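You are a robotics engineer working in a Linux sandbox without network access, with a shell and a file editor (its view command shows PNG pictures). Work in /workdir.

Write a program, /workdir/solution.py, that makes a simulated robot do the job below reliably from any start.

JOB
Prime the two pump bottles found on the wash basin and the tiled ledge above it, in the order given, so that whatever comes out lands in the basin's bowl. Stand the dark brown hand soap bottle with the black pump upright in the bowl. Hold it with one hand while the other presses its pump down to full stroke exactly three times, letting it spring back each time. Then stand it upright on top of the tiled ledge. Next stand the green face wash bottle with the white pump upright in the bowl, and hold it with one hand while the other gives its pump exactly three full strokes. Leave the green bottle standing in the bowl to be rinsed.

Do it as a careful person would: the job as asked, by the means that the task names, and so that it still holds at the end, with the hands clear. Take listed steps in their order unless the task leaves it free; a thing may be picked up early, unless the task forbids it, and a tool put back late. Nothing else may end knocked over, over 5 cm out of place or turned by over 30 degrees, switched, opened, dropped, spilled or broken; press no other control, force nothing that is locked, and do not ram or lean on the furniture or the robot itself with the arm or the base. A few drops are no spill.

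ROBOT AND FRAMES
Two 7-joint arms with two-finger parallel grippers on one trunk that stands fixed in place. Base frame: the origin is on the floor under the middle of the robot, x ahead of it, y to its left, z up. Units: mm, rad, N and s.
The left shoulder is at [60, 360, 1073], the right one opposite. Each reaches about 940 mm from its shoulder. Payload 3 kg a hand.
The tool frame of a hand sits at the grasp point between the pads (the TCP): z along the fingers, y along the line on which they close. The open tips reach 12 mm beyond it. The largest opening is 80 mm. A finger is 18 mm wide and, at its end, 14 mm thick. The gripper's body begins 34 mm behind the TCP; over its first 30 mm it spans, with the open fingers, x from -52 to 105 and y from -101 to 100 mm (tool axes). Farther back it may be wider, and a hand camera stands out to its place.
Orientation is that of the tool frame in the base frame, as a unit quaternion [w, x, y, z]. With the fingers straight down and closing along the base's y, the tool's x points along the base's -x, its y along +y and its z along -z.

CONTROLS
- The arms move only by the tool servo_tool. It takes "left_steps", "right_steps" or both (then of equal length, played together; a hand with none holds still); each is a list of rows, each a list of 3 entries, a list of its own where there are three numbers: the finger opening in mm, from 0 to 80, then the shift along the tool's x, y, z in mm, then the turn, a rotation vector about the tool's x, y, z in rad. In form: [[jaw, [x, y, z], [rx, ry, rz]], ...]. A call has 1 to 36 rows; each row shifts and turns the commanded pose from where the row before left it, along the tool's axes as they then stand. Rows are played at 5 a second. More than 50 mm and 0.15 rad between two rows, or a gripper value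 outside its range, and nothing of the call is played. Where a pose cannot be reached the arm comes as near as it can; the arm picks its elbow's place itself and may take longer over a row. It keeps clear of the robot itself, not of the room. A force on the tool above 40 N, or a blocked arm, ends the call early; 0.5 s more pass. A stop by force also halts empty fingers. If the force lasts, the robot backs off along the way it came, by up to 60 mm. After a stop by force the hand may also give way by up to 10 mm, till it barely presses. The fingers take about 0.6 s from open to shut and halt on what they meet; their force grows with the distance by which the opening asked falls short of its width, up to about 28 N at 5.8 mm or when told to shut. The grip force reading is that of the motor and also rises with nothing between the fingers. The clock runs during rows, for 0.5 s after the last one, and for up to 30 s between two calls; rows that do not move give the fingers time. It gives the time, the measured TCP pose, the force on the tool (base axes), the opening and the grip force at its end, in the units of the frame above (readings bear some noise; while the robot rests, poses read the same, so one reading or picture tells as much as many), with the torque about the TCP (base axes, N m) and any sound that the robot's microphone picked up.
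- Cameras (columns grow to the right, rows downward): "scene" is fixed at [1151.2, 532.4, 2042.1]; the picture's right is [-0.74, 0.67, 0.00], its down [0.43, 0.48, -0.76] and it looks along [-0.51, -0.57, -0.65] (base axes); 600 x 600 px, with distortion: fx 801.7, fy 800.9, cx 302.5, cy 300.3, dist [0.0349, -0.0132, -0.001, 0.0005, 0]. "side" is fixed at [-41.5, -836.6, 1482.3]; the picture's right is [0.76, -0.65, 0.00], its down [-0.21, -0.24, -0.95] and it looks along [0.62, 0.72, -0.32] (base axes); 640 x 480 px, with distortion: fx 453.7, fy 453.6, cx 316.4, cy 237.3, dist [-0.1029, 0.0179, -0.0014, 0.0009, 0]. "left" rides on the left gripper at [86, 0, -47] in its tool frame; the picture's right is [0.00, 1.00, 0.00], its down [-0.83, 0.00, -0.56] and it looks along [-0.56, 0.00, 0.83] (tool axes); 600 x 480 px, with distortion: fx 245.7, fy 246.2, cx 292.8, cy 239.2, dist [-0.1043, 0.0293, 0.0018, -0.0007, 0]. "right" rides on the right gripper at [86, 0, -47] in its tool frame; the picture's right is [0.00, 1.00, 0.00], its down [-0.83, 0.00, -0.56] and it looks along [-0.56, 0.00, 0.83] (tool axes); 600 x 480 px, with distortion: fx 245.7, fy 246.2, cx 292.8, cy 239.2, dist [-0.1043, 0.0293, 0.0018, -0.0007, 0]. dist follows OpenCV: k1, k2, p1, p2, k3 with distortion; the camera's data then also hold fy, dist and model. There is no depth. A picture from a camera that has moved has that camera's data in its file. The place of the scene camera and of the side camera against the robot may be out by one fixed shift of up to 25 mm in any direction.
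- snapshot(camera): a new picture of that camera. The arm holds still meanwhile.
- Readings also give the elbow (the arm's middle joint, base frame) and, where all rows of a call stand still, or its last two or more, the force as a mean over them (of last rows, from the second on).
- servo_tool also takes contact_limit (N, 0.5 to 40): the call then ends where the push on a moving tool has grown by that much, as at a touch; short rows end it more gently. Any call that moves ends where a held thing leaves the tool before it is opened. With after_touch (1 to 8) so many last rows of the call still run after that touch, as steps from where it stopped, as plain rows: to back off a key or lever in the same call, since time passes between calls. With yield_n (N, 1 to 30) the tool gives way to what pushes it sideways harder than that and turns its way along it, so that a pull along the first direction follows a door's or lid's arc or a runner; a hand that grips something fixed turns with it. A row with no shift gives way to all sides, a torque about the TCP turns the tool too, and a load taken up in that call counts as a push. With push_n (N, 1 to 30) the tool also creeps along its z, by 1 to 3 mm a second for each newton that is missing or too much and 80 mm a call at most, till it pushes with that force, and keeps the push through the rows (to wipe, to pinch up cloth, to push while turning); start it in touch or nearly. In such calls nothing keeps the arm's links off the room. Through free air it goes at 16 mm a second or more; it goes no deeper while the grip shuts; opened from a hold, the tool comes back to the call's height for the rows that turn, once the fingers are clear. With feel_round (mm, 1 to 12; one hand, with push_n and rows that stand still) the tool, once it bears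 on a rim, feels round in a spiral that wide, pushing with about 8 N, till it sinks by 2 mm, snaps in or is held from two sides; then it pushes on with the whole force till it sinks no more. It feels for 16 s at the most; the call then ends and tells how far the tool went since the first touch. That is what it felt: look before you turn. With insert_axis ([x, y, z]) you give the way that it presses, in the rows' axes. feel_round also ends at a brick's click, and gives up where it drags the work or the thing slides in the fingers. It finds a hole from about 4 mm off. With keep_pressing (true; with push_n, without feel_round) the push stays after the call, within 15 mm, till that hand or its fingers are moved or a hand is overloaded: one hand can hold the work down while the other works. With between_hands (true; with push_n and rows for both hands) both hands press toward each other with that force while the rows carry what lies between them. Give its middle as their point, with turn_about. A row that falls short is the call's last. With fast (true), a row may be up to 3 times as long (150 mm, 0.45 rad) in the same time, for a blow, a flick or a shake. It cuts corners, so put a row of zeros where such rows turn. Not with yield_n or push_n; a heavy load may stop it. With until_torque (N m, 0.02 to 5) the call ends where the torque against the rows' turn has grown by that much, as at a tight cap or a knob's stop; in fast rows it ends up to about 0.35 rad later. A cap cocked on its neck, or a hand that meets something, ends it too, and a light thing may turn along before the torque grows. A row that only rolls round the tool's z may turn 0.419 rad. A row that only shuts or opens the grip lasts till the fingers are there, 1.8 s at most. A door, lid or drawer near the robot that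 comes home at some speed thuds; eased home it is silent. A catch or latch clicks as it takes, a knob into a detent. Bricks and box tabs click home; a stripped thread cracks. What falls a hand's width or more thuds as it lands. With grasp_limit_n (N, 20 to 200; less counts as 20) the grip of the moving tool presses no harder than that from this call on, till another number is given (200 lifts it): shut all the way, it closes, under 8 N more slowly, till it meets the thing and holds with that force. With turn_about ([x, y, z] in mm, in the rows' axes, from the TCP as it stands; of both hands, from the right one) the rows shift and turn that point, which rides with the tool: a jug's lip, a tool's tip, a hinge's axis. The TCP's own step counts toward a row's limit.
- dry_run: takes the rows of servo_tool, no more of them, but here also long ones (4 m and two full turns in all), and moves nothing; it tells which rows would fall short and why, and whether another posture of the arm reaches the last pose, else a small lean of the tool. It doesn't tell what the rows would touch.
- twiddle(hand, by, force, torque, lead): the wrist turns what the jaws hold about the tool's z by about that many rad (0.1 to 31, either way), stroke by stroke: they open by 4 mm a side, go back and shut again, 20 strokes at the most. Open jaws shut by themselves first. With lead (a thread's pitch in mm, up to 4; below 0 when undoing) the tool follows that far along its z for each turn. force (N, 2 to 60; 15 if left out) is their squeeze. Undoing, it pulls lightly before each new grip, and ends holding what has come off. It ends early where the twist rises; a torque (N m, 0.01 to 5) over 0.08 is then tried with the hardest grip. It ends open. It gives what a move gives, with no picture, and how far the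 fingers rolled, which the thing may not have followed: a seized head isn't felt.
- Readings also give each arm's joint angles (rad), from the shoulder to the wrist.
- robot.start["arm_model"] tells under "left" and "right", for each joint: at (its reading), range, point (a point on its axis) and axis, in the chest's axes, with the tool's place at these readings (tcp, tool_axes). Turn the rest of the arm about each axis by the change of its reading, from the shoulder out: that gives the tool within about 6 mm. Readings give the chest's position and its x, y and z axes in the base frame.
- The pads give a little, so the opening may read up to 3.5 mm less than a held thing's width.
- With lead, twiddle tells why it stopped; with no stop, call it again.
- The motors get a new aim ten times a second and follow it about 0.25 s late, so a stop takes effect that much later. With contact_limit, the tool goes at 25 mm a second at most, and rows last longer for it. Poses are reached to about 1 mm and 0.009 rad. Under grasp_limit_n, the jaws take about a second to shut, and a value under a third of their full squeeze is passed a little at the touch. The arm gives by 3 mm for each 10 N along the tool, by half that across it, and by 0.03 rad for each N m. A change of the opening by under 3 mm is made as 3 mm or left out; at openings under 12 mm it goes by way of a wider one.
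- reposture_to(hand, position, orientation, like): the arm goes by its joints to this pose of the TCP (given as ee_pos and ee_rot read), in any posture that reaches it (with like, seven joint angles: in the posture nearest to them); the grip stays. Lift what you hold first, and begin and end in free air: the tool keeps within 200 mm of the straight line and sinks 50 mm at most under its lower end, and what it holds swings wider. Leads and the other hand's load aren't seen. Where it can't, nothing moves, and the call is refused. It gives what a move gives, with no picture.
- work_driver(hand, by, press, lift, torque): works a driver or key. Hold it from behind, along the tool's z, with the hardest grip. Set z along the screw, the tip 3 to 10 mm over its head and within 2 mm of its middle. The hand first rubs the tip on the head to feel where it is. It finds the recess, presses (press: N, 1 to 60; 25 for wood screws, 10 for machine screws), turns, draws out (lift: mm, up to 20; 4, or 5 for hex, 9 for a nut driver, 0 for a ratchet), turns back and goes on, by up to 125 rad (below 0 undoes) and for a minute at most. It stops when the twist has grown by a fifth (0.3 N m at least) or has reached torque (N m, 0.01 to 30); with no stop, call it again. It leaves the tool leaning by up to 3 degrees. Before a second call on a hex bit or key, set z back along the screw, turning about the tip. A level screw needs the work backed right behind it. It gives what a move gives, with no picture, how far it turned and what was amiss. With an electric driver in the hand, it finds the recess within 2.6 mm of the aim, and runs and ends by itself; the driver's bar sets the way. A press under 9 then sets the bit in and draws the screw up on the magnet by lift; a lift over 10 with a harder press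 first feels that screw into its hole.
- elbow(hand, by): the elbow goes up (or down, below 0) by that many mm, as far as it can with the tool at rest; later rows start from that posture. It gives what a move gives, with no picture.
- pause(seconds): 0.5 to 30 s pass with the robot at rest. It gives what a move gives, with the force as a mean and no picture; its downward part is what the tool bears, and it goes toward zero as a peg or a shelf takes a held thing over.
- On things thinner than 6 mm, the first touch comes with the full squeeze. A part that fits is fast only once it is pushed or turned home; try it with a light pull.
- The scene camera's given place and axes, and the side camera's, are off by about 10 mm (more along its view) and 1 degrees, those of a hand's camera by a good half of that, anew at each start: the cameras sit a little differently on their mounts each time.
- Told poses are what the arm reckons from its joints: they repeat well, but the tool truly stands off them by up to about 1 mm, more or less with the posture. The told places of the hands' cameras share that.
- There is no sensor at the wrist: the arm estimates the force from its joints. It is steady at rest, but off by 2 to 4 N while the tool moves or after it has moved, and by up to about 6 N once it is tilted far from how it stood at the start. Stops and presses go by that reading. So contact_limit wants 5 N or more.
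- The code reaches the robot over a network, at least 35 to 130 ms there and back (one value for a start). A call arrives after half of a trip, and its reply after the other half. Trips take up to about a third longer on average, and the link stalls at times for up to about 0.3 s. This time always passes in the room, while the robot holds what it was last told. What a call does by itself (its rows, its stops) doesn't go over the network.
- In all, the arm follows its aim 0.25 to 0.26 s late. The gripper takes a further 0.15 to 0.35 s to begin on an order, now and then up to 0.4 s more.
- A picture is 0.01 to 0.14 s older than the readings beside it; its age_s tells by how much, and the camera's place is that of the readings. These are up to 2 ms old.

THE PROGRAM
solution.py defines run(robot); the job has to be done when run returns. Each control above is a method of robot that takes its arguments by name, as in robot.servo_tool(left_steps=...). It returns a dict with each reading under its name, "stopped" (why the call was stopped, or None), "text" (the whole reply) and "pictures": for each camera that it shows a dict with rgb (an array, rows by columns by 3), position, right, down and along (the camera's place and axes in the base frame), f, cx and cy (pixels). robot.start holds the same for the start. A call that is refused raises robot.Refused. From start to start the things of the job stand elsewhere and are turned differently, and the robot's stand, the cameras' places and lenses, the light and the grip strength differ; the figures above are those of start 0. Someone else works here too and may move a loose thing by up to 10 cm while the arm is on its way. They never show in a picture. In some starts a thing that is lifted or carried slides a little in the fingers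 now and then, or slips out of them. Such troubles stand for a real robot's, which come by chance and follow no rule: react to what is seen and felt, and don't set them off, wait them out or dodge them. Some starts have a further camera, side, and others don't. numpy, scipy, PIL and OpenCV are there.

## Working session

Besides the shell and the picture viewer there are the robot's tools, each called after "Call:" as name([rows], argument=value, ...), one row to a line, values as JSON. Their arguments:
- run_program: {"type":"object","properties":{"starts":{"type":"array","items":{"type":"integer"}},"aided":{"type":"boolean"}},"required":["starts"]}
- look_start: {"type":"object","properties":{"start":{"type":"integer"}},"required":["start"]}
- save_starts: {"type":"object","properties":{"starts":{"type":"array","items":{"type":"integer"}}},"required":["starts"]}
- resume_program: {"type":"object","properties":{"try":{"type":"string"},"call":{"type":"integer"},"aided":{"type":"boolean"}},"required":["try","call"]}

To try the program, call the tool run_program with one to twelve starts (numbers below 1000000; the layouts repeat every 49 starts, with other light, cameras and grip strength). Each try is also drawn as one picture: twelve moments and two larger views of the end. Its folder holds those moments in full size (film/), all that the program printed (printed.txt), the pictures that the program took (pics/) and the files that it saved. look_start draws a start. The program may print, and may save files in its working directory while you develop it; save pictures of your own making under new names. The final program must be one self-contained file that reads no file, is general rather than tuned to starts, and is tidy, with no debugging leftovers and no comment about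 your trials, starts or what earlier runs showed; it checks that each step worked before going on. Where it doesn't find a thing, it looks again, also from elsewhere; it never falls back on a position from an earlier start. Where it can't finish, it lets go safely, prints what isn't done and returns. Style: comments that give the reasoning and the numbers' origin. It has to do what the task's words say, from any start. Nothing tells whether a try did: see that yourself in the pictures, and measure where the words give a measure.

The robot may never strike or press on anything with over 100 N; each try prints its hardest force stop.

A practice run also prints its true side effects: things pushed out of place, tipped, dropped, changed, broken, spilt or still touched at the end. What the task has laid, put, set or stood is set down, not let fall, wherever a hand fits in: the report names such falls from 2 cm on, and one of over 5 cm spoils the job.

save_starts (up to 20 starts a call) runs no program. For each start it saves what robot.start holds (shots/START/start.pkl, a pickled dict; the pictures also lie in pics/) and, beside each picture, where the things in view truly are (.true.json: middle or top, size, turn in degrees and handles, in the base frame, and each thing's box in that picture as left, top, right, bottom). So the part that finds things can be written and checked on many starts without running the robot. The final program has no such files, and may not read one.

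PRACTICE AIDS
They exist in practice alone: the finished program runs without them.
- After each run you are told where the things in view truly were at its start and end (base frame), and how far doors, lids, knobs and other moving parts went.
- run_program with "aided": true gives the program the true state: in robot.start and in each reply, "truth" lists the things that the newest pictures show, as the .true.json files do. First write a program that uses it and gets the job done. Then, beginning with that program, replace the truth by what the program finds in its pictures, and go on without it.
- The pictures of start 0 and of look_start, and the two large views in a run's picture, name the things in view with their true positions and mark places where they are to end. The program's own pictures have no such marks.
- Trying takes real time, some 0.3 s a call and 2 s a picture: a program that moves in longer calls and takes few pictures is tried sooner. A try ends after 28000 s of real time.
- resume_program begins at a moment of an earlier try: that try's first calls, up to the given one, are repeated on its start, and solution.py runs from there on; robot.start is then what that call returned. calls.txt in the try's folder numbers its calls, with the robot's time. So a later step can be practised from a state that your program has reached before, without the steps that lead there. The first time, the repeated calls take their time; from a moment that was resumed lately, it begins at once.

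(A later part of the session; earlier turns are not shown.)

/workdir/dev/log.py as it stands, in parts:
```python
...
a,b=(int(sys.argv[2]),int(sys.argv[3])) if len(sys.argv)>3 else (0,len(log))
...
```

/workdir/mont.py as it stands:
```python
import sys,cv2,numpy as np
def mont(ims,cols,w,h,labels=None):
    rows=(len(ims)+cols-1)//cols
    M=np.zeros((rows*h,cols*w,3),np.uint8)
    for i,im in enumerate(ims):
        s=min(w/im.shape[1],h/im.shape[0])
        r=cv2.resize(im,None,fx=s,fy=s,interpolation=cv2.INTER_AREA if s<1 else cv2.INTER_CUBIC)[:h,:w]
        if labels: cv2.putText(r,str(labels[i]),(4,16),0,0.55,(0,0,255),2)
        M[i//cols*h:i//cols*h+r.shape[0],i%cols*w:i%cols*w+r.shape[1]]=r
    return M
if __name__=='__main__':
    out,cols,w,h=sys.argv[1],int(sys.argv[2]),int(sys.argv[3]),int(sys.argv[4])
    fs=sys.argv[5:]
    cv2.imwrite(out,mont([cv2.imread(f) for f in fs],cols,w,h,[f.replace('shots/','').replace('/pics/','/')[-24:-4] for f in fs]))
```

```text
truly, parts that move: hand soap pump slides from 0 (shut) to 11 (open) mm: -0 at the start, -0 to 11 on the way, -0 at the end; face wash pump slides from 0 (shut) to 11 (open) mm: -0 at the start, -0 to 11 on the way, -0 at the end; basin tap lever turns from 0 (shut) to 24 (open) degrees: -0 at the start, -0 to -0 on the way, -0 at the end; basin tap collar turns from -45 (shut) to 45 (open) degrees: 0 at the start, 0 to 0 on the way, 0 at the end; full flush key slides from 0 (shut) to 5 (open) mm: -0 at the start, -0 to -0 on the way, -0 at the end
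  home left [ 0.6 -0.1  0.1  0.9  0.   2.3  0.8] True
  home right [ 0.6 -0.1  0.1  1.   0.   2.3  0.7] True
-- move hand soap left m116 (232,-244,1013 b-14 t20 top) (10,77,900 b80 t20 top) 18.4
  stage left off 0.05 merit 60
  grip left 58.0 28.6 26.0 [-4.4, 1.9, 2.4]
  lifted 23.7 [0.4, 1.0, -1.4]
    left hand soap [585.0, -140.0, 964.0] 105.0 1
  over 23.7 [1.4, 2.2, -0.9]
    left hand soap [368.0, 185.0, 901.0] -160.0 0
  down stopped in row 4 (left hand):  [-0.9 -0.1 20.4] [1.3, 0.7, 2.4] 23.7
  placed [ 0.1  1.4 -0.5] -2
  home left [ 0.3  0.4  0.9  2.1 -0.7  2.  -0.3] True
-- prime right m138 (9,78,899 b88 t10 und) (9,81,935 b-72 t90 top) 78.2
  stage right off 0.04 merit 51
  grip right 58 27.9 26.2 [1.7, 2.0, -1.9]
  stage left off 0.01 merit 54
    push 17.1 0.5    push 10.6 3.7    push 9.9 3.9    push 22.2 -0.7    push 34.1 -0.8
    push 24.3 0.5    push 31.7 -0.5
    push 20.3 1.2    push 13.2 4.0    push 24.9 -0.6    push 31.7 -0.6
  home left [ 1.5 -1.  -0.8  2.6 -0.6  1.4 -3.3] True
  home right [ 1.  -0.  -0.2  2.6  2.3  1.  -2.8] True
-- move hand soap left m120 (8,78,899 b68 t20 top) (342,-141,1328 b20 t20 top) 159.4
  stage left off 0.05 merit 60
  grip left 58.0 28.6 25.7 [2.1, 1.4, 3.7]
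  lifted 28.6 [2.3, 2.0, -2.7]
    left hand soap [368.0, 186.0, 871.0] -161.0 0
  over 28.6 [-0.7, 2.0, -0.5]
    left hand soap [705.0, -34.0, 1311.0] 151.0 0
  down stopped in row 15 (left hand): [-0.1  0.4 -0.2] [0.4, 0.3, 2.3] 28.6
  placed [ 0. -0.  0.] -1
  home left [ 0.2  0.3  0.9  1.3 -1.4  1.4 -1.8] True
-- move face wash right m116 (321,59,1321 b21 t30 top) (8,79,892 b20 t30 top) 211.5
  stage right off 0.04 merit 60
  grip right 58.0 28.3 26.0 [1.6, -0.1, 2.9]
  lifted 28.3 [-0.6, 0.4, -5.2]
    right face wash [669.0, 165.0, 1294.0] 172.0 0
  over 28.3 [-0.1, 1.3, -3.0]
    right face wash [367.0, 185.0, 973.0] 171.0 1
  down stopped in row 14 (right hand) [0.2 0.3 1.5] [0.9, 0.0, -3.7] 27.9
  placed [-0.3  2.   0.5] -3
  home right [ 0.5 -0.1  0.8  2.4 -1.5  0.8 -1. ] True
-- prime right m138 (8,77,892 b87 t10 und) (8,80,928 b-73 t90 top) 281.4
  stage right off 0.01 merit 49
  grip right 58 28.1 26.0 [0.4, -0.2, 0.7]
  stage left off 0.01 merit 54
    push 19.0 0.5    push 30.0 -0.6
    push 22.1 0.0    push 30.4 -0.6
    push 22.6 0.2    push 14.6 3.9    push 23.6 -0.6    push 32.7 -0.7
  home left [ 1.5 -1.  -0.8  2.8 -0.7  1.2 -3.2] True
  home right [ 0.7 -0.   0.3  2.6  2.5  0.9 -2.8] True
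calls 174 cpu 64

start 121: the program ran to its end; ended at 162 s after 76 calls; force stops 1, the hardest at 40 N; side effects: none; picture: runs/013_start121/film.png
truly, at the start (base frame, mm): hand soap bottle middle [504.0, -380.0, 949.0], turned -37.0 degrees; wash basin bowl top [435.0, -145.0, 766.0], turned 135.0 degrees; hand soap pump middle [498.0, -379.0, 1041.0], slid to -0.0 (shut 0.0, open 11.0); tiled ledge top [460.0, -672.0, 1195.0], turned 135.0 degrees; face wash bottle middle [653.0, -492.0, 1261.0], turned -121.0 degrees; face wash pump middle [649.0, -489.0, 1349.0], slid to -0.0 (shut 0.0, open 11.0)
truly, at the end (base frame, mm): hand soap bottle middle [387.0, -209.0, 836.0], turned -23.0 degrees; wash basin bowl top [435.0, -145.0, 766.0], turned 135.0 degrees; hand soap pump middle [380.0, -210.0, 928.0], slid to -0.0 (shut 0.0, open 11.0); tiled ledge top [460.0, -672.0, 1195.0], turned 135.0 degrees; face wash bottle middle [653.0, -492.0, 1261.0], turned -121.0 degrees; face wash pump middle [649.0, -489.0, 1349.0], slid to -0.0 (shut 0.0, open 11.0); nose spray cap middle [553.0, -643.0, 1277.0], turned -170.0 degrees
truly, parts that move: hand soap pump slides from 0 (shut) to 11 (open) mm: -0 at the start, -0 to 11 on the way, -0 at the end; face wash pump slides from 0 (shut) to 11 (open) mm: -0 at the start, -0 to -0 on the way, -0 at the end; basin tap lever turns from 0 (shut) to 24 (open) degrees: -0 at the start, -0 to -0 on the way, -0 at the end; basin tap collar turns from -45 (shut) to 45 (open) degrees: 0 at the start, 0 to 0 on the way, 0 at the end
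 1.8 -0.4] True
-- prime left m140 (9,-78,899 b-81 t10 und) (10,-81,935 b-101 t90 und) 81.5
  stage left off 0.03 merit 54
  grip left 58 28.1 32.9 [-1.3, 2.0, -2.4]
  stage right off 0.02 merit 54
    push 20.2 0.9    push 32.3 -0.2
    push 18.3 0.7    push 29.4 -0.2
    push 20.4 0.4    push 12.5 4.3    push 21.0 0.2    push 35.3 0.0
  home right [ 1.4 -0.9 -0.7  2.6 -0.5  1.3 -2.6] True
  home left [ 0.2  0.4  0.4  2.   1.3  1.4 -2.3] True
Traceback (most recent call last):
  File "solution.py", line 1053, in run
    try: _run0(robot)
         ~~~~~^^^^^^^
  File "solution.py", line 1033, in run
    job.do()
    ~~~~~~^^
  File "solution.py", line 1026, in do
    self.work_until(self.stands_on_ledge, self.towards_ledge, soap)
    ~~~~~~~~~~~~~~~^^^^^^^^^^^^^^^^^^^^^^^^^^^^^^^^^^^^^^^^^^^^^^^^
  File "solution.py", line 1000, in work_until
    step(bottle)
    ~~~~^^^^^^^^
  File "solution.py", line 1015, in towards_ledge
    self.bring(bottle, *self.plan.ledge_places(self.others(bottle)))
    ~~~~~~~~~~^^^^^^^^^^^^^^^^^^^^^^^^^^^^^^^^^^^^^^^^^^^^^^^^^^^^^^
  File "solution.py", line 936, in bring
    transfer = self.plan.transfer(bottle, places, merits - merits.max(), others)
  File "solution.py", line 711, in transfer
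    carry = [B @ tool for B in self.carry_ways(bottle.pose, places[j])]
                               ~~~~~~~~~~~~~~~^^^^^^^^^^^^^^^^^^^^^^^^
  File "solution.py", line 681, in carry_ways
    lift = a + (-12 if a[0, 2] > DECK_Z - 50 else 0, 0, 35)
                       ~^^^^^^
IndexError: index 0 is out of bounds for axis 0 with size 0
rk_until(self.stands_on_ledge, self.towards_ledge, soap)
    ~~~~~~~~~~~~~~~^^^^^^^^^^^^^^^^^^^^^^^^^^^^^^^^^^^^^^^^^^^^^^^^
  File "solution.py", line 1000, in work_until
    step(bottle)
    ~~~~^^^^^^^^
  File "solution.py", line 1015, in towards_ledge
    self.bring(bottle, *self.plan.ledge_places(self.others(bottle)))
    ~~~~~~~~~~^^^^^^^^^^^^^^^^^^^^^^^^^^^^^^^^^^^^^^^^^^^^^^^^^^^^^^
  File "solution.py", line 936, in bring
    transfer = self.plan.transfer(bottle, places, merits - merits.max(), others)
  File "solution.py", line 711, in transfer
    carry = [B @ tool for B in self.carry_ways(bottle.pose, places[j])]
                               ~~~~~~~~~~~~~~~^^^^^^^^^^^^^^^^^^^^^^^^
  File "solution.py", line 681, in carry_ways
    lift = a + (-12 if a[0, 2] > DECK_Z - 50 else 0, 0, 35)
                       ~^^^^^^
IndexError: index 0 is out of bounds for axis 0 with size 0

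calls 76 cpu 35

start 105: the program ran to its end; ended at 339 s after 173 calls; force stops 1, the hardest at 40 N; side effects: none; picture: runs/013_start105/film.png
truly, at the start (base frame, mm): hand soap bottle middle [586.0, 6.0, 949.0], turned 35.0 degrees; wash basin bowl top [360.0, 155.0, 766.0], turned 180.0 degrees; hand soap pump middle [583.0, 0.0, 1041.0], slid to -0.0 (shut 0.0, open 11.0); tiled ledge top [750.0, -200.0, 1195.0], turned 180.0 degrees; face wash bottle middle [771.0, 23.0, 1261.0], turned 84.0 degrees; face wash pump middle [776.0, 22.0, 1349.0], slid to -0.0 (shut 0.0, open 11.0)
truly, at the end (base frame, mm): hand soap bottle middle [705.0, 356.0, 1264.0], turned -19.0 degrees; wash basin bowl top [360.0, 155.0, 766.0], turned 180.0 degrees; hand soap pump middle [699.0, 355.0, 1356.0], slid to -0.0 (shut 0.0, open 11.0); tiled ledge top [750.0, -200.0, 1195.0], turned 180.0 degrees; face wash bottle middle [371.0, 234.0, 833.0], turned 170.0 degrees; face wash pump middle [372.0, 239.0, 921.0], slid to -0.0 (shut 0.0, open 11.0)
truly, parts that move: hand soap pump slides from 0 (shut) to 11 (open) mm: -0 at the start, -0 to 11 on the way, -0 at the end; face wash pump slides from 0 (shut) to 11 (open) mm: -0 at the start, -0 to 11 on the way, -0 at the end; dental wall cabinet right door turns from 0 (shut) to 100 (open) degrees: 0 at the start, 0 to 0 on the way, 0 at the end; basin tap lever turns from 0 (shut) to 24 (open) degrees: -0 at the start, -0 to -0 on the way, -0 at the end; basin tap collar turns from -45 (shut) to 45 (open) degrees: 0 at the start, 0 to 0 on the way, 0 at the end
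  home left [ 0.5 -0.2  0.2  1.   0.   2.3  0.7] True
  home right [ 0.4 -0.1  0.3  0.9  0.   2.3  0.7] True
-- move hand soap right m109 (224,-148,1014 b-37 t50 top) (-41,1,901 b-40 t50 top) 19.3
  stage right off 0.04 merit 60
  grip right 58.0 27.6 37.5 [-1.9, -2.9, 0.4]
  lifted 27.6 [-0.6, -0.8, -2.0]
    right hand soap [574.0, 6.0, 985.0] 35.0 0
  over 27.6 [-1.5, -2.6, -1.1]
    right hand soap [320.0, 154.0, 955.0] 32.0 0
  down stopped in row 14 (right hand) [-0.2 -0.1 -0.1] [-1.7, -2.4, -1.9] 27.6
  placed [ 0.   0.  -0.5] 1
  home right [ 0.8  0.4  0.7  1.7 -0.8  1.7 -0.7] True
-- prime left m140 (-39,2,899 b-119 t20 und) (-39,2,936 b61 t72 top) 78.5
  stage left off 0.01 merit 53
  grip left 58 28.1 37.1 [3.4, 1.2, 0.3]
  stage right off 0.01 merit 60
    push 15.0 2.2    push 22.7 -0.1    push 30.9 -0.1
    push 16.3 2.1    push 25.0 -0.2    push 30.5 -0.2
    push 16.2 2.4    push 24.2 0.2    push 30.3 0.1
  home right [ 0.8 -0.   0.3  2.3 -0.   0.6 -3.1] True
  home left [ 0.1 -0.3 -0.3  2.7  0.8  1.6 -2.6] True
-- move hand soap left m115 (-39,-2,899 b121 t20 top) (344,197,1328 b70 t20 top) 151.0
  stage left off 0.02 merit 60
  grip left 58.0 28.6 36.7 [0.4, 1.3, -0.8]
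  lifted 28.6 [0.2, 2.0, -3.6]
    left hand soap [319.0, 156.0, 871.0] 33.0 0
  over 28.6 [-3.0, -1.5, -1.0]
    left hand soap [704.0, 354.0, 1313.0] -19.0 1
  down stopped in row 14 (left hand): [-0.1  0.2 -0.7] [-1.5, 0.3, 1.7] 28.6
  placed [-0.2 -1.   0. ] -1
  home left [-0.1  0.2  0.7  1.3 -1.4  1.8 -1.6] True
-- move face wash left m107 (408,-132,1321 b-6 t20 top) (10,77,892 b80 t20 top) 197.1
  stage left off 0.00 merit 60
  grip left 58.0 28.6 37.1 [-2.8, -2.7, 2.4]
  lifted 28.6 [-2.2, -2.7, -2.0]
    left face wash [759.0, 23.0, 1297.0] 84.0 1
  over 28.6 [-2.8, -2.2, -2.6]
    left face wash [372.0, 234.0, 884.0] 170.0 1
  down stopped in row 14 (left hand): [0.5 0.5 0.6] [-2.3, 0.6, -2.4] 28.6
  placed [ 0.2 -1.   0.5] 0
  home left [ 0.4  0.1  0.7  2.5 -0.6  1.8 -0.3] True
-- prime right m140 (11,77,892 b90 t10 und) (11,80,928 b-70 t90 top) 263.6
  stage right off 0.03 merit 51
  grip right 58 28.1 36.6 [0.5, 1.4, 5.6]
  stage left off 0.02 merit 53
    push 17.1 -0.5    push 31.7 -1.1
    push 16.3 -0.3    push 34.0 -1.2
    push 14.5 0.0    push 11.3 2.9    push 23.4 -1.2    push 35.5 -1.3
  home left [ 1.2 -1.2 -0.6  2.8 -0.6  1.5 -3.3] True
  home right [ 0.6  0.1  0.3  2.4  2.3  0.9 -2.7] True
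calls 173 cpu 56

start 138: the program ran to its end; ended at 352 s after 170 calls; force stops 1, the hardest at 40 N; side effects: none; picture: runs/013_start138/film.png
truly, at the start (base frame, mm): hand soap bottle middle [560.0, -11.0, 949.0], turned 177.0 degrees; wash basin bowl top [360.0, 105.0, 766.0], turned 180.0 degrees; hand soap pump middle [566.0, -9.0, 1041.0], slid to -0.0 (shut 0.0, open 11.0); tiled ledge top [750.0, -250.0, 1195.0], turned 180.0 degrees; face wash bottle middle [752.0, 97.0, 1261.0], turned 145.0 degrees; face wash pump middle [755.0, 101.0, 1349.0], slid to -0.0 (shut 0.0, open 11.0)
truly, at the end (base frame, mm): hand soap bottle middle [706.0, 345.0, 1264.0], turned -143.0 degrees; wash basin bowl top [360.0, 105.0, 766.0], turned 180.0 degrees; hand soap pump middle [709.0, 351.0, 1356.0], slid to -0.0 (shut 0.0, open 11.0); tiled ledge top [750.0, -250.0, 1195.0], turned 180.0 degrees; face wash bottle middle [372.0, 185.0, 833.0], turned 171.0 degrees; face wash pump middle [373.0, 190.0, 921.0], slid to -0.0 (shut 0.0, open 11.0)
truly, parts that move: hand soap pump slides from 0 (shut) to 11 (open) mm: -0 at the start, -0 to 11 on the way, -0 at the end; face wash pump slides from 0 (shut) to 11 (open) mm: -0 at the start, -0 to 11 on the way, -0 at the end; dental wall cabinet right door turns from 0 (shut) to 100 (open) degrees: 0 at the start, 0 to 0 on the way, 0 at the end; basin tap lever turns from 0 (shut) to 24 (open) degrees: -0 at the start, -0 to -0 on the way, -0 at the end; basin tap collar turns from -45 (shut) to 45 (open) degrees: 0 at the start, 0 to 0 on the way, 0 at the end
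  home left [ 0.6 -0.2  0.1  1.   0.   2.3  0.7] True
  home right [ 0.5 -0.2  0.2  1.   0.1  2.3  0.7] True
-- move hand soap left m119 (197,-117,1013 b25 t20 top) (-30,52,900 b100 t20 top) 21.0
  stage left off 0.02 merit 60
  grip left 58.0 28.1 23.8 [0.1, 1.8, 1.4]
  lifted 28.1 [1.7, 1.5, -3.6]
    left hand soap [547.0, -11.0, 985.0] 178.0 0
  over 27.7 [1.1, 0.1, -3.7]
    left hand soap [330.0, 157.0, 945.0] -112.0 0
  down stopped in row 13 (left hand): [ 0.3 -0.2 -0.3] [1.0, 1.1, -3.1] 27.7
  placed [-1.   0.2 -0.5] -4
  home left [ 0.4  0.5  0.8  2.  -0.4  2.1  0.1] True
-- prime right m139 (-29,51,899 b106 t10 und) (-30,54,935 b-54 t90 top) 80.8
  stage right off 0.01 merit 50
  grip right 58 27.7 23.7 [-1.5, 1.5, -3.2]
  stage left off 0.01 merit 53
    push 15.6 0.2    push 31.1 -1.0
    push 18.9 -0.1    push 12.0 3.6    push 25.1 -0.8    push 33.1 -0.9
    push 17.0 0.1    push 33.5 -0.6
  home left [ 1.6 -1.  -0.7  2.6 -0.6  1.4 -2.8] True
  home right [ 1.8 -0.2 -1.   2.6  1.8  1.1 -2.6] True
-- move hand soap left m119 (-30,51,899 b96 t20 top) (344,237,1328 b70 t20 top) 162.2
  stage left off 0.01 merit 60
  grip left 58.0 28.5 24.5 [-0.7, -0.8, -0.9]
  lifted 28.5 [0.6, 0.5, -4.6]
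    left hand soap [330.0, 159.0, 871.0] -111.0 0
  over 27.7 [0.3, 0.6, -2.2]
    left hand soap [707.0, 343.0, 1307.0] -143.0 1
  down stopped in row 13 (left hand): [ 0.9 -0.6  0.7] [2.0, 1.2, 0.8] 27.7
  placed [ 0.3 -0.9  0. ] -5
  home left [ 0.1  0.2  0.6  1.3 -1.3  1.9 -1.6] True
-- move face wash left m119 (390,-10,1321 b45 t20 top) (9,77,892 b70 t20 top) 214.8
  stage left off 0.05 merit 60
  grip left 58.0 28.5 24.3 [-0.7, 1.1, 1.9]
  lifted 28.5 [-1.4, 3.1, -4.2]
    left face wash [740.0, 96.0, 1296.0] 145.0 0
  over 28.5 [1.1, 1.8, -1.5]
    left face wash [370.0, 187.0, 889.0] 170.0 0
  down stopped in row 14 (left hand): [1.3 0.8 0.1] [1.7, 0.2, -3.0] 28.5
  placed [ 0.2 -1.   0.5] 0
  home left [ 0.2  0.2  1.   2.3 -0.8  1.9 -0.4] True
-- prime right m139 (11,77,892 b90 t10 und) (11,80,928 b110 t90 und) 277.7
  stage right off 0.02 merit 50
  grip right 58 28.5 23.8 [-4.6, 2.1, -1.1]
  stage left off 0.01 merit 54
    push 14.8 -0.7    push 34.2 -0.9
    push 17.9 -0.6    push 35.3 -0.9
    push 16.4 -0.3    push 33.6 -0.8
  home left [ 1.4 -1.1 -0.7  2.8 -0.6  1.4 -3.2] True
  home right [ 0.7 -0.1  0.1  2.6  2.2  1.  -2.6] True
calls 170 cpu 64
```

```bash
cd /workdir; grep -H "Trying\|SPARE\|REFUSED" runs/013*/printed.txt | cut -c1-260; sed -n 1,75p runs/013_start103/printed.txt | cut -c1-250; head -28 runs/013_start126/printed.txt | cut -c1-200
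```

```text
runs/013_start103/printed.txt:  SPARE
runs/013_start103/printed.txt:  SPARE
runs/013_start103/printed.txt:  SPARE
runs/013_start103/printed.txt:  SPARE
runs/013_start103/printed.txt:Trying again: the left hand stayed 365 mm short: stopped in row 4 (left hand): the held thing left the tool; the commanded pose is now the measured one
runs/013_start103/printed.txt:Trying again: the left hand stayed 67 mm short: stopped in row 6 (left hand): the force on the tool passed its limit at 43 N (the readings are from after the stop); the commanded pose is now the measured one
runs/013_start126/printed.txt:  SPARE
runs/013_start128/printed.txt:  SPARE
  home left [ 0.  -0.1 -0.   1.6 -0.   1.7  0. ] True
  home right [ 0.4 -0.5  0.1  1.1  0.1  2.5  0.5] True
  SPARE
-- move hand soap left m64 (207,-172,1012 b10 t-0 top) (219,-200,1012 b-0 t-0 top) 18.6
  stage left off 0.01 merit 49
  grip left 58.0 28.0 34.1 [0.3, 1.0, -2.7]
  lifted 28.0 [1.0, 0.8, -7.6]
    left hand soap [418.0, -372.0, 985.0] -83.0 0
  over 28.0 [0.0, 0.8, -7.2]
    left hand soap [415.0, -408.0, 1091.0] -93.0 0
  down stopped in row 15 (left hand): [-0.3 -0.1 -0.1] [0.8, 0.6, -4.1] 28.0
  placed [0.6 0.3 0. ] 1
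  home left [ 0.7  0.3  0.6  1.9 -2.5  0.8 -0.7] True
  SPARE
-- move hand soap right m70 (219,-199,1012 b-29 t-0 top) (220,-228,1012 b-40 t-0 top) 91.4
  stage right off 0.01 merit 54
  grip right 58.0 28.2 33.4 [-3.2, -0.3, 4.1]
  lifted 28.2 [-4.4, 0.0, 1.0]
    right hand soap [407.0, -400.0, 984.0] -92.0 0
  over 28.2 [-2.9, 0.3, 0.9]
    right hand soap [395.0, -431.0, 1079.0] -103.0 0
  down stopped in row 13 (right hand) [ 0.3 -0.2  0.5] [-2.8, 0.7, 2.9] 28.2
  placed [-0.3  0.4  0. ] -0
  home right [ 0.3 -0.1  0.5  2.5 -0.9  2.  -0.6] True
  SPARE
-- move hand soap left m78 (220,-229,1012 b-40 t-0 top) (220,-228,1012 b-40 t-0 top) 144.7
  stage left off 0.02 merit 57
  grip left 58.0 28.2 34.2 [-0.5, 1.0, -4.4]
  lifted 28.2 [0.8, 1.9, -6.0]
    left hand soap [385.0, -423.0, 985.0] -103.0 0
  over 28.2 [0.2, 1.1, -6.3]
    left hand soap [393.0, -429.0, 1053.0] -103.0 0
  down stopped in row 15 (left hand): [ 1.2 -0.3 -0.3] [-0.6, 1.6, -1.9] 28.2
  placed [-0.5 -0.5  0. ] -0
  home left [0.4 0.5 0.7 1.8 2.5 0.7 0.2] True
  SPARE
-- move hand soap left m80 (220,-228,1012 b-40 t-0 top) (220,152,1012 b-50 t-0 top) 204.7
  stage left off 0.01 merit 57
  grip left 38.0 28.2 33.8 [0.4, 0.8, -2.7]
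  lifted 23.2 [0.2, 1.4, -7.1]
    left hand soap [387.0, -420.0, 960.0] -103.0 4
Trying again: the left hand stayed 365 mm short: stopped in row 4 (left hand): the held thing left the tool; the commanded pose is now the measured one
Trying again: the left hand stayed 67 mm short: stopped in row 6 (left hand): the force on the tool passed its limit at 43 N (the readings are from after the stop); the commanded pose is now the measured one
  truth {'name': 'hand soap bottle', 'centre': [382.0, -393.0, 951.0], 'size': [68.0, 49.0, 139.0], 'yaw': -93.0, 'tilt': 5, 'foot_top_z': [878.0, 1024.0]}
  home left [0.6 0.6 0.6 1.7 2.5 0.7 0.2] True
    left hand soap [385.0, -400.0, 949.0] -93.0 0
-- move hand soap right m72 (187,-210,1011 b-80 t20 top) (-42,2,900 b-55 t20 top) 256.2
  stage right off 0.03 merit 46
  grip right 58.0 27.8 33.9 [-1.8, 3.7, 1.2]
  lifted 27.8 [-1.2, 2.3, -0.4]
    right hand soap [375.0, -391.0, 983.0] -92.0 1
  over 27.8 [-2.3, 1.5, -1.5]
    right hand soap [373.0, -83.0, 941.0] -68.0 1
  down stopped in row 13 (right hand) [-0.4  0.   0.8] [-2.1, 1.5, 1.9] 27.8
  placed [-0.3  1.4 -0.5] 1
  home right [ 0.5  0.9  0.8  1.3 -0.7  2.4 -0. ] True
-- prime right m132 (-38,1,899 b-124 t10 top) (-40,-1,936 b6 t55 top) 313.1
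  stage right off 0.01 merit 52
  grip right 58 28.0 34.6 [-1.0, 1.6, 3.1]
  stage left off 0.03 merit 59
    push 16.9 1.0    push 32.1 0.5
    push 17.7 1.1    push 31.3 0.4
    push 18.7 1.1    push 31.3 0.6
  home left [ 0.8 -0.3  0.2  2.5 -0.4  0.4 -2.5] True
  home right [0.2 0.9 0.5 1.3 0.4 2.3 0.7] True
-- move hand soap right m119 (-40,1,899 b-74 t20 top) (343,21,1328 b-30 t20 top) 382.9
  stage right off 0.02 merit 60
  grip right 58.0 28.5 34.2 [-2.7, 1.7, 2.9]
  lifted 28.5 [-3.0, 1.3, -1.7]
    right hand soap [370.0, -82.0, 871.0] -67.0 0
  over 28.5 [-3.1, 1.3, -1.0]
    right hand soap [659.0, -341.0, 1307.0] -25.0 1
  down stopped in row 14 (right hand) [-1.2 -0.8  0.3] [-1.3, 1.2, 4.0] 28.5
  placed [0.1 0.2 0. ] -2
  home right [ 0.5  0.1  0.1  1.4 -1.2  1.9 -1.5] True
  home left [ 0.6 -0.2  0.1  1.   0.   2.3  0.7] True
  home right [ 0.8 -0.1 -0.   0.9 -0.   2.3  0.8] True
  home right [ 0.4 -0.9 -0.1  1.9 -0.1  2.2 -0.6] True
  SPARE
-- move hand soap left m62 (243,-227,1012 b40 t-0 top) (219,-199,1012 b-20 t-0 top) 32.3
  stage left off 0.01 merit 58
  grip left 58.0 27.6 30.0 [-1.4, 0.7, -1.8]
  lifted 27.6 [-2.1, 1.2, -7.2]
    left hand soap [593.0, -70.0, 984.0] -27.0 0
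  over 27.6 [-1.9, 0.8, -5.0]
    left hand soap [582.0, -43.0, 1033.0] -88.0 0
  down stopped in row 15 (left hand): [-0.5 -0.7 -0.2] [0.4, 2.3, -2.3] 27.6
  placed [0.5 0.9 0. ] 0
  home left [ 1.  -0.2 -0.   2.6 -2.4  1.  -0.5] True
-- move hand soap left m115 (218,-201,1013 b20 t20 top) (-39,-2,900 b120 t20 top) 93.5
  stage left off 0.02 merit 60
  grip left 58.0 27.4 29.9 [-1.0, 2.4, 0.3]
  lifted 27.4 [-1.4, 2.4, -5.6]
    left hand soap [568.0, -45.0, 984.0] -88.0 0
  over 27.4 [0.4, -0.3, -1.4]
    left hand soap [320.0, 153.0, 920.0] 12.0 0
  down stopped in row 14 (left hand): [-0.2  0.8  1.4] [0.4, 1.2, -1.1] 27.4
  placed [-2.3  1.9 -0.5] 0
  home left [ 0.2  0.5  0.8  1.9 -0.3  2.1  0.1] True
-- prime left m135 (-36,3,899 b-110 t20 und) (-37,-0,936 b70 t55 und) 151.8
  stage left off 0.01 merit 54
  grip left 58 28.6 30.7 [1.7, 2.8, 1.1]
  stage right off 0.01 merit 58
```

```bash
cd /workdir && cat dev/log.py; python3 - <<'E'
import pickle,numpy as np
st,log=pickle.load(open('runs/013_start103/log.pkl','rb'))
idx=[i for i,(n,k,r) in enumerate(log) if r.get('stopped') and 'left the tool' in r['stopped']][0]
for i in range(idx-5,idx+9):
    n,k,r=log[i];print(i,n,{a:(len(b) if isinstance(b,list) else b) for a,b in k.items()},r['t'],r.get('left_ee_pos'),r.get('left_opening'),r.get('left_grasp_force'),r.get('left_wrist_force'),[(t['centre'],t['tilt']) for t in r.get('truth',[]) if t['name']=='hand soap bottle'])
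print(log[idx][2]['text']);print(log[idx+1][2]['text'])
from mont import mont
import cv2
ims=[r['pictures'][k['camera']]['rgb'][...,::-1].copy() for n,k,r in log[idx-9:idx+8] if n=='snapshot']
cv2.imwrite('view/a.png',mont(ims,4,450,400))
E
```

```text
import pickle,sys,numpy as np
np.set_printoptions(precision=2,suppress=True,linewidth=200)
st,log=pickle.load(open(sys.argv[1]+'/log.pkl','rb'))
a,b=(int(sys.argv[2]),int(sys.argv[3])) if len(sys.argv)>3 else (0,len(log))
for i,(n,k,r) in list(enumerate(log,1))[a-1 if a else 0:b]:
    if n=='snapshot': print(i,n,k['camera'],r.get('t'));continue
    h=k.get('hand') or ('left' if 'left_steps' in k else 'right')
    print(i,n[:5],h[0],r['t'],len(k.get(h+'_steps',[])),r[h+'_ee_pos'],'F',r[h+'_wrist_force'],'o',r[h+'_opening'],(np.array(k['like']),np.array(r[h+'_joint angles'])) if 'like' in k and len(sys.argv)>4 else '',r['stopped'] or '')Traceback (most recent call last):
  File "<stdin>", line 5, in <module>
KeyError: 't'
```

View /workdir/view/a.png

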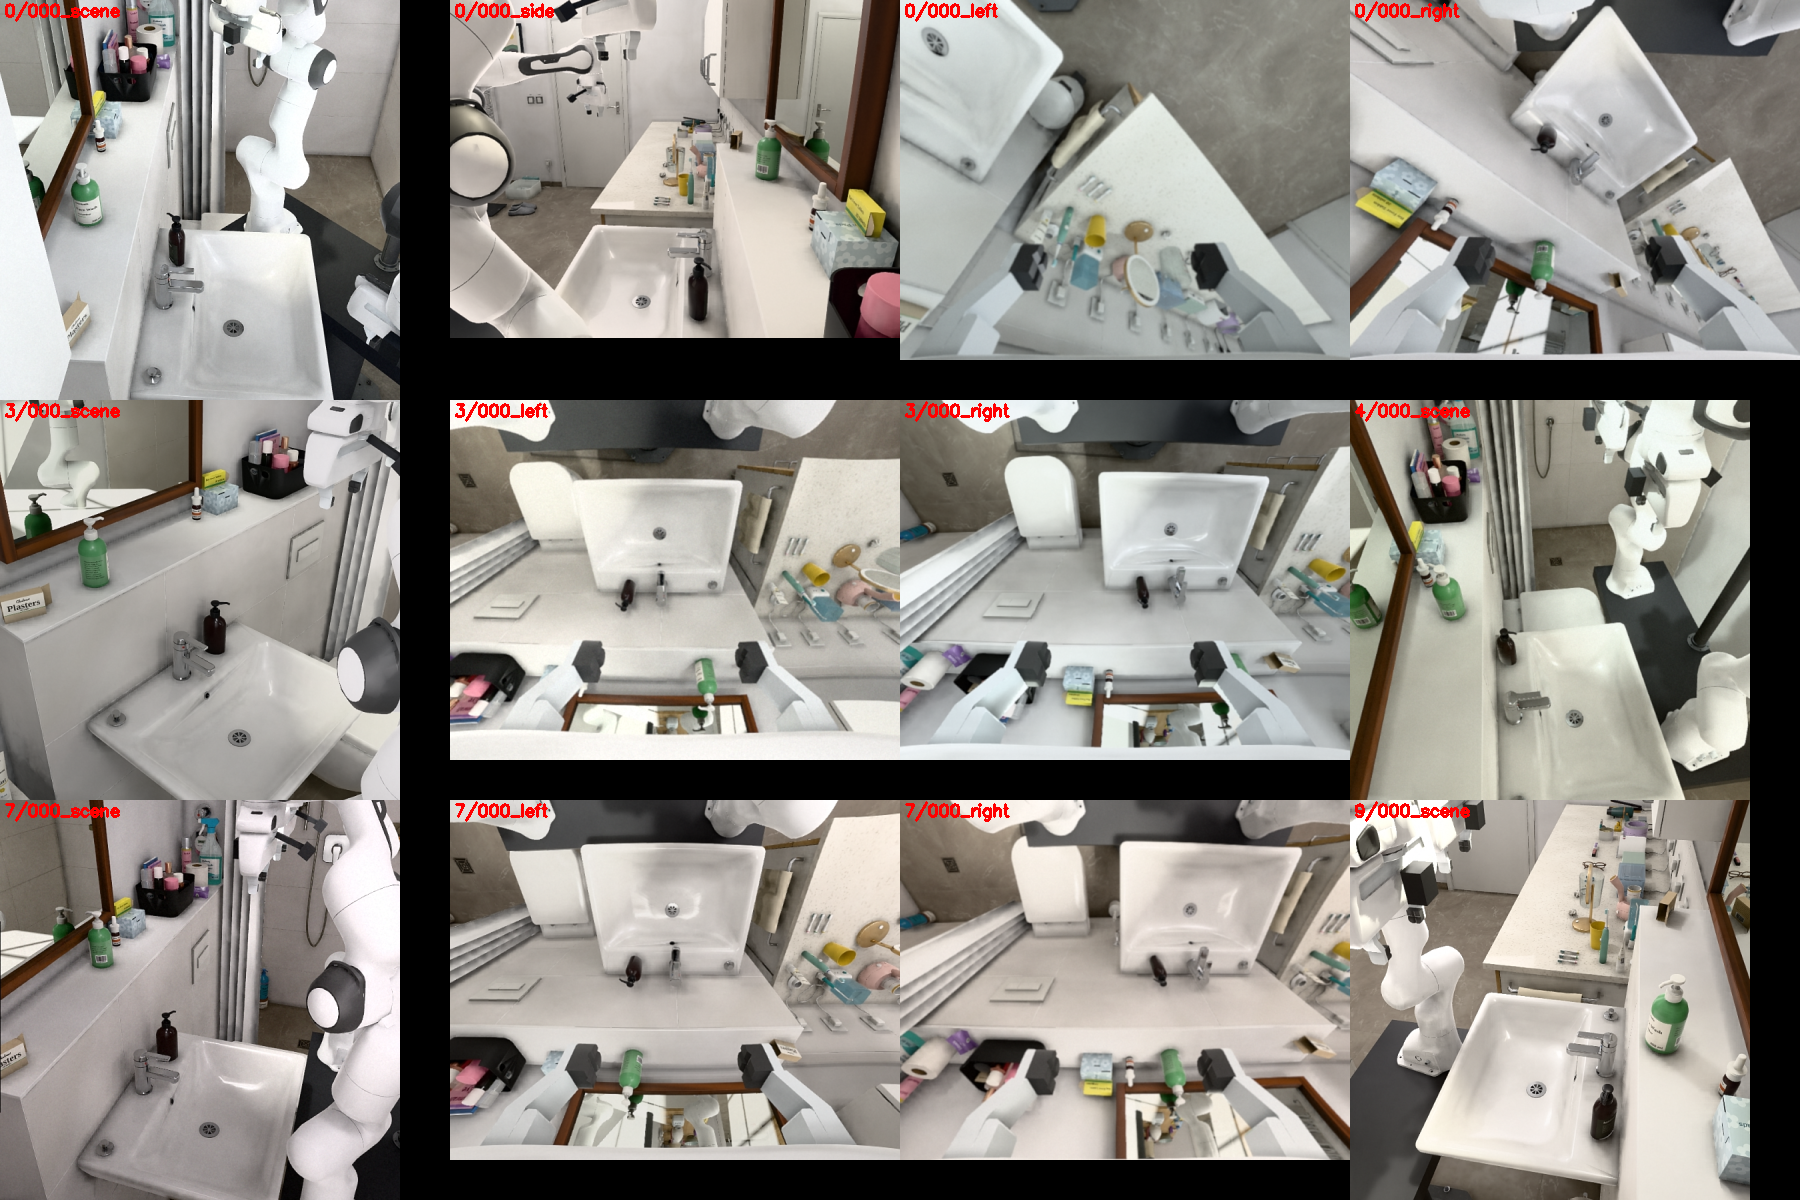

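```bash
cd /workdir && python3 - <<'E'
import pickle,numpy as np
st,log=pickle.load(open('runs/013_start103/log.pkl','rb'))
idx=[i for i,(n,k,r) in enumerate(log) if r.get('stopped') and 'left the tool' in r['stopped']][0]
for i in range(idx-5,idx+9):
    n,k,r=log[i];print(i,n,{a:(len(b) if isinstance(b,list) else b) for a,b in k.items()},r.get('t'),r.get('left_ee_pos'),r.get('left_opening'),r.get('left_grasp_force'),r.get('left_wrist_force'),[(t['centre'],t['tilt']) for t in r.get('truth',[]) if t['name']=='hand soap bottle'])
print(log[idx][2]['text']);print(log[idx+1][2]['text'][:500])
from mont import mont
import cv2
ims=[r['pictures'][k['camera']]['rgb'][...,::-1].copy() for n,k,r in log[idx-9:idx+8] if n=='snapshot']
cv2.imwrite('view/a.png',mont(ims,4,450,400))
E
```

```text
94 snapshot {'camera': 'left'} None None None None None [([395.0, -430.0, 949.0], 0)]
95 servo_tool {'left_steps': 4} 235.3 [395.0, -427.8, 1013.1] 38.2 0.0 [-0.3, 1.8, -2.2] [([395.0, -430.0, 949.0], 0)]
96 servo_tool {'left_steps': 6} 237.4 [395.2, -427.8, 1012.9] 28.2 33.8 [0.4, 0.8, -2.7] [([395.0, -430.0, 950.0], 0)]
97 servo_tool {'left_steps': 5} 239.0 [385.8, -418.4, 1046.1] 23.2 34.0 [0.2, 1.4, -7.1] [([387.0, -420.0, 960.0], 4)]
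98 snapshot {'camera': 'left'} None None None None None [([387.0, -420.0, 960.0], 4)]
99 servo_tool {'left_steps': 31} 240.2 [385.9, -382.4, 1092.1] 0.0 23.9 [0.3, 0.5, -2.8] [([385.0, -399.0, 949.0], 0)]
100 snapshot {'camera': 'scene'} None None None None None [([385.0, -399.0, 949.0], 0)]
101 servo_tool {'left_steps': 10} 243.0 [380.8, -350.8, 1049.4] 0.0 24.6 [-0.6, 0.7, 2.7] [([382.0, -393.0, 951.0], 5)]
102 snapshot {'camera': 'scene'} None None None None None [([382.0, -393.0, 951.0], 5)]
103 servo_tool {'left_steps': 28} 249.9 [534.1, 210.2, 1501.6] 0.0 24.6 [0.1, -0.8, -2.2] [([385.0, -400.0, 949.0], 0)]
104 servo_tool {'left_steps': 15} 253.5 [205.7, 446.5, 1610.6] 0.0 24.0 [1.0, -2.8, -2.0] [([385.0, -400.0, 949.0], 0)]
105 servo_tool {'left_steps': 10} 256.2 [230.9, 360.2, 1404.7] 0.0 24.7 [0.0, -1.3, -2.2] [([385.0, -400.0, 949.0], 0)]
106 snapshot {'camera': 'left'} None None None None None [([385.0, -400.0, 949.0], 0)]
107 servo_tool {'right_steps': 6} 276.2 [230.9, 360.2, 1404.6] 0.0 24.7 [-1.3, -0.7, -1.1] [([385.0, -400.0, 949.0], 0)]
t: 240.2
left_ee_pos: [385.9, -382.4, 1092.1]
left_ee_rot: [0.484, 0.514, -0.485, 0.516]
left_wrist_force: [0.3, 0.5, -2.8]
left_wrist_torque: [-0.66, -0.1, 0.15]
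left_opening: 0.0
left_grasp_force: 23.9
left_joint angles: [0.663, 0.62, 0.564, 1.553, 2.391, 0.532, 0.337]
left_elbow: [222.0, 177.1, 1290.2]
right_ee_pos: [230.2, -360.1, 1403.3]
right_ee_rot: [0.002, -0.39, 0.921, 0.001]
right_wrist_force: [-1.0, -2.5, -0.3]
right_wrist_torque: [0.35, -0.12, 0.08]
right_opening: 58.2
right_grasp_force: 0.2
right_joint angles: [0.007, -0.902, -0.003, 1.904, 0.0, 2.138, -0.796]
right_elbow: [-136.9, -361.9, 1334.0]
left joints allow a turn about the tool's z of: [4.363, -3.142]
chest position: [-0.1, 0.2, 1072.9]
chest axes: [[1.0, -0.0001, 0.0001], [0.0001, 1.0, -0.0002], [-0.0001, 0.0002, 1.0]]
stopped in row 4 (left hand): the held thing left the tool; the commanded pose is now the measured one
taken
```

View /workdir/view/a.png

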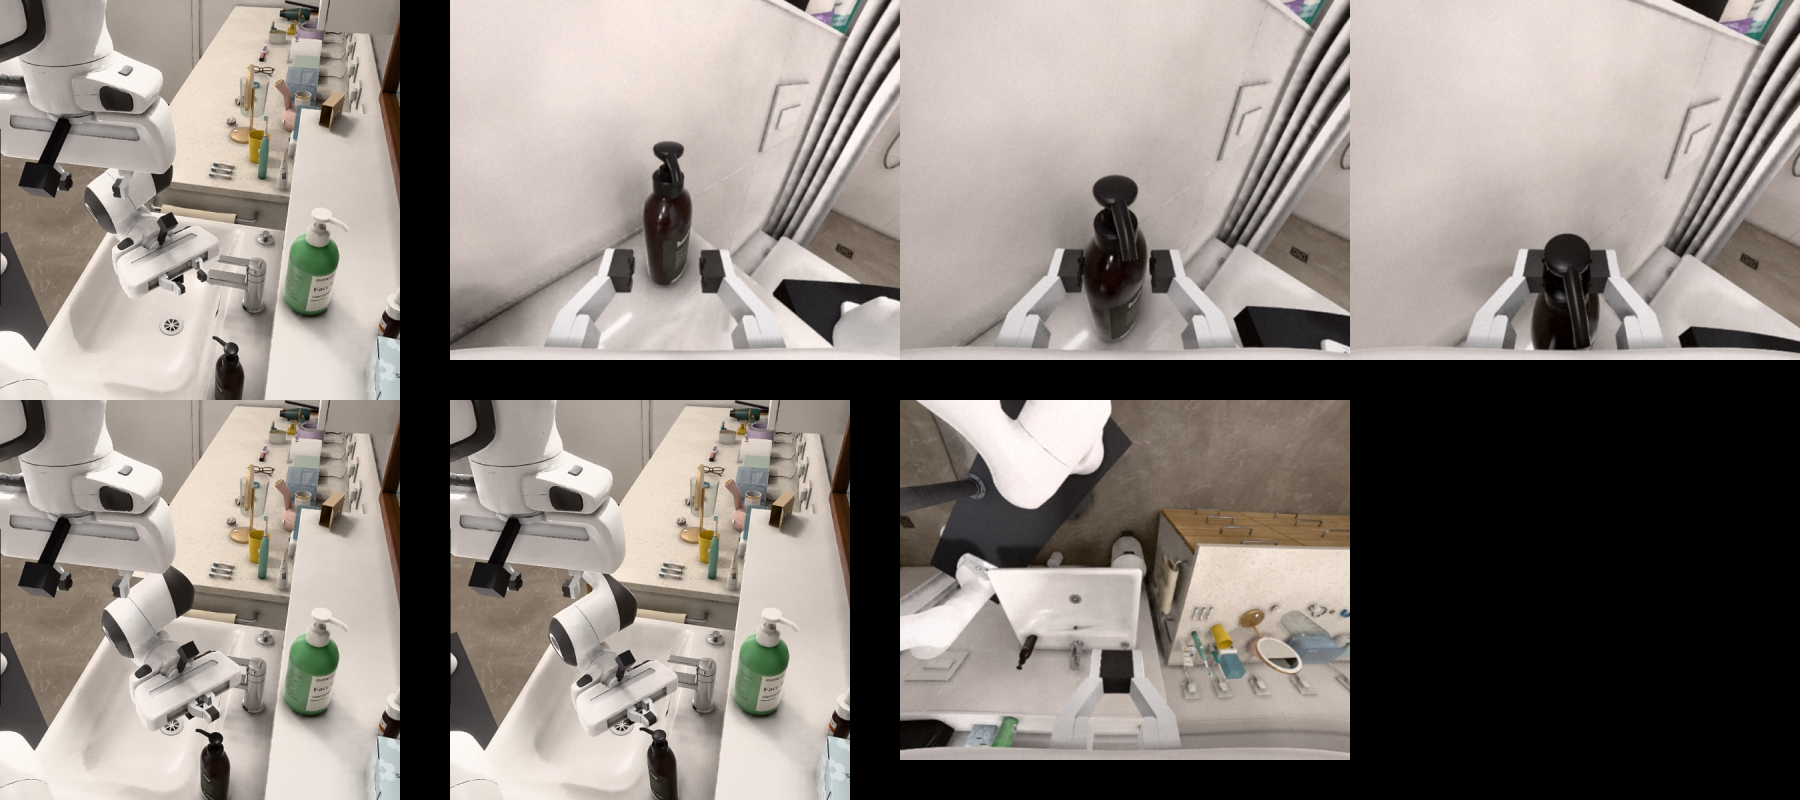

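```bash
cd /workdir && grep -c "scene hand\|scene face" runs/013*/printed.txt; cat > dev/data.py <<'E'
import pickle,glob,numpy as np
def shots(run):
    """(index, camera, picture, readings, truth) for each picture of a run"""
    st,log=pickle.load(open(run+'/log.pkl','rb'));cur=dict(st);th={t['name']:t for t in st.get('truth',[])}
    for c,p in st['pictures'].items(): yield -1,c,p,dict(cur),dict(th)
    for i,(n,k,r) in enumerate(log):
        cur.update(r);th.update({t['name']:t for t in r.get('truth',[])})
        if n=='snapshot': yield i,k['camera'],r['pictures'][k['camera']],dict(cur),dict(th)
E
python3 - <<'E'
import sys;sys.path[:0]=['/workdir','/workdir/dev']
from data import *;from mont import mont;import cv2
S=[s for s in shots('runs/013_start99') if s[1] in('left','right')]
cv2.imwrite('view/a.png',mont([s[2]['rgb'][...,::-1].copy() for s in S],8,250,200,[f'{s[0]}{s[1][0]}' for s in S]))
E
```

```text
runs/013_start103/printed.txt:0
runs/013_start105/printed.txt:0
runs/013_start107/printed.txt:0
runs/013_start111/printed.txt:0
runs/013_start117/printed.txt:0
runs/013_start121/printed.txt:0
runs/013_start126/printed.txt:0
runs/013_start128/printed.txt:0
runs/013_start132/printed.txt:0
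runs/013_start138/printed.txt:0
runs/013_start146/printed.txt:0
runs/013_start99/printed.txt:0
```

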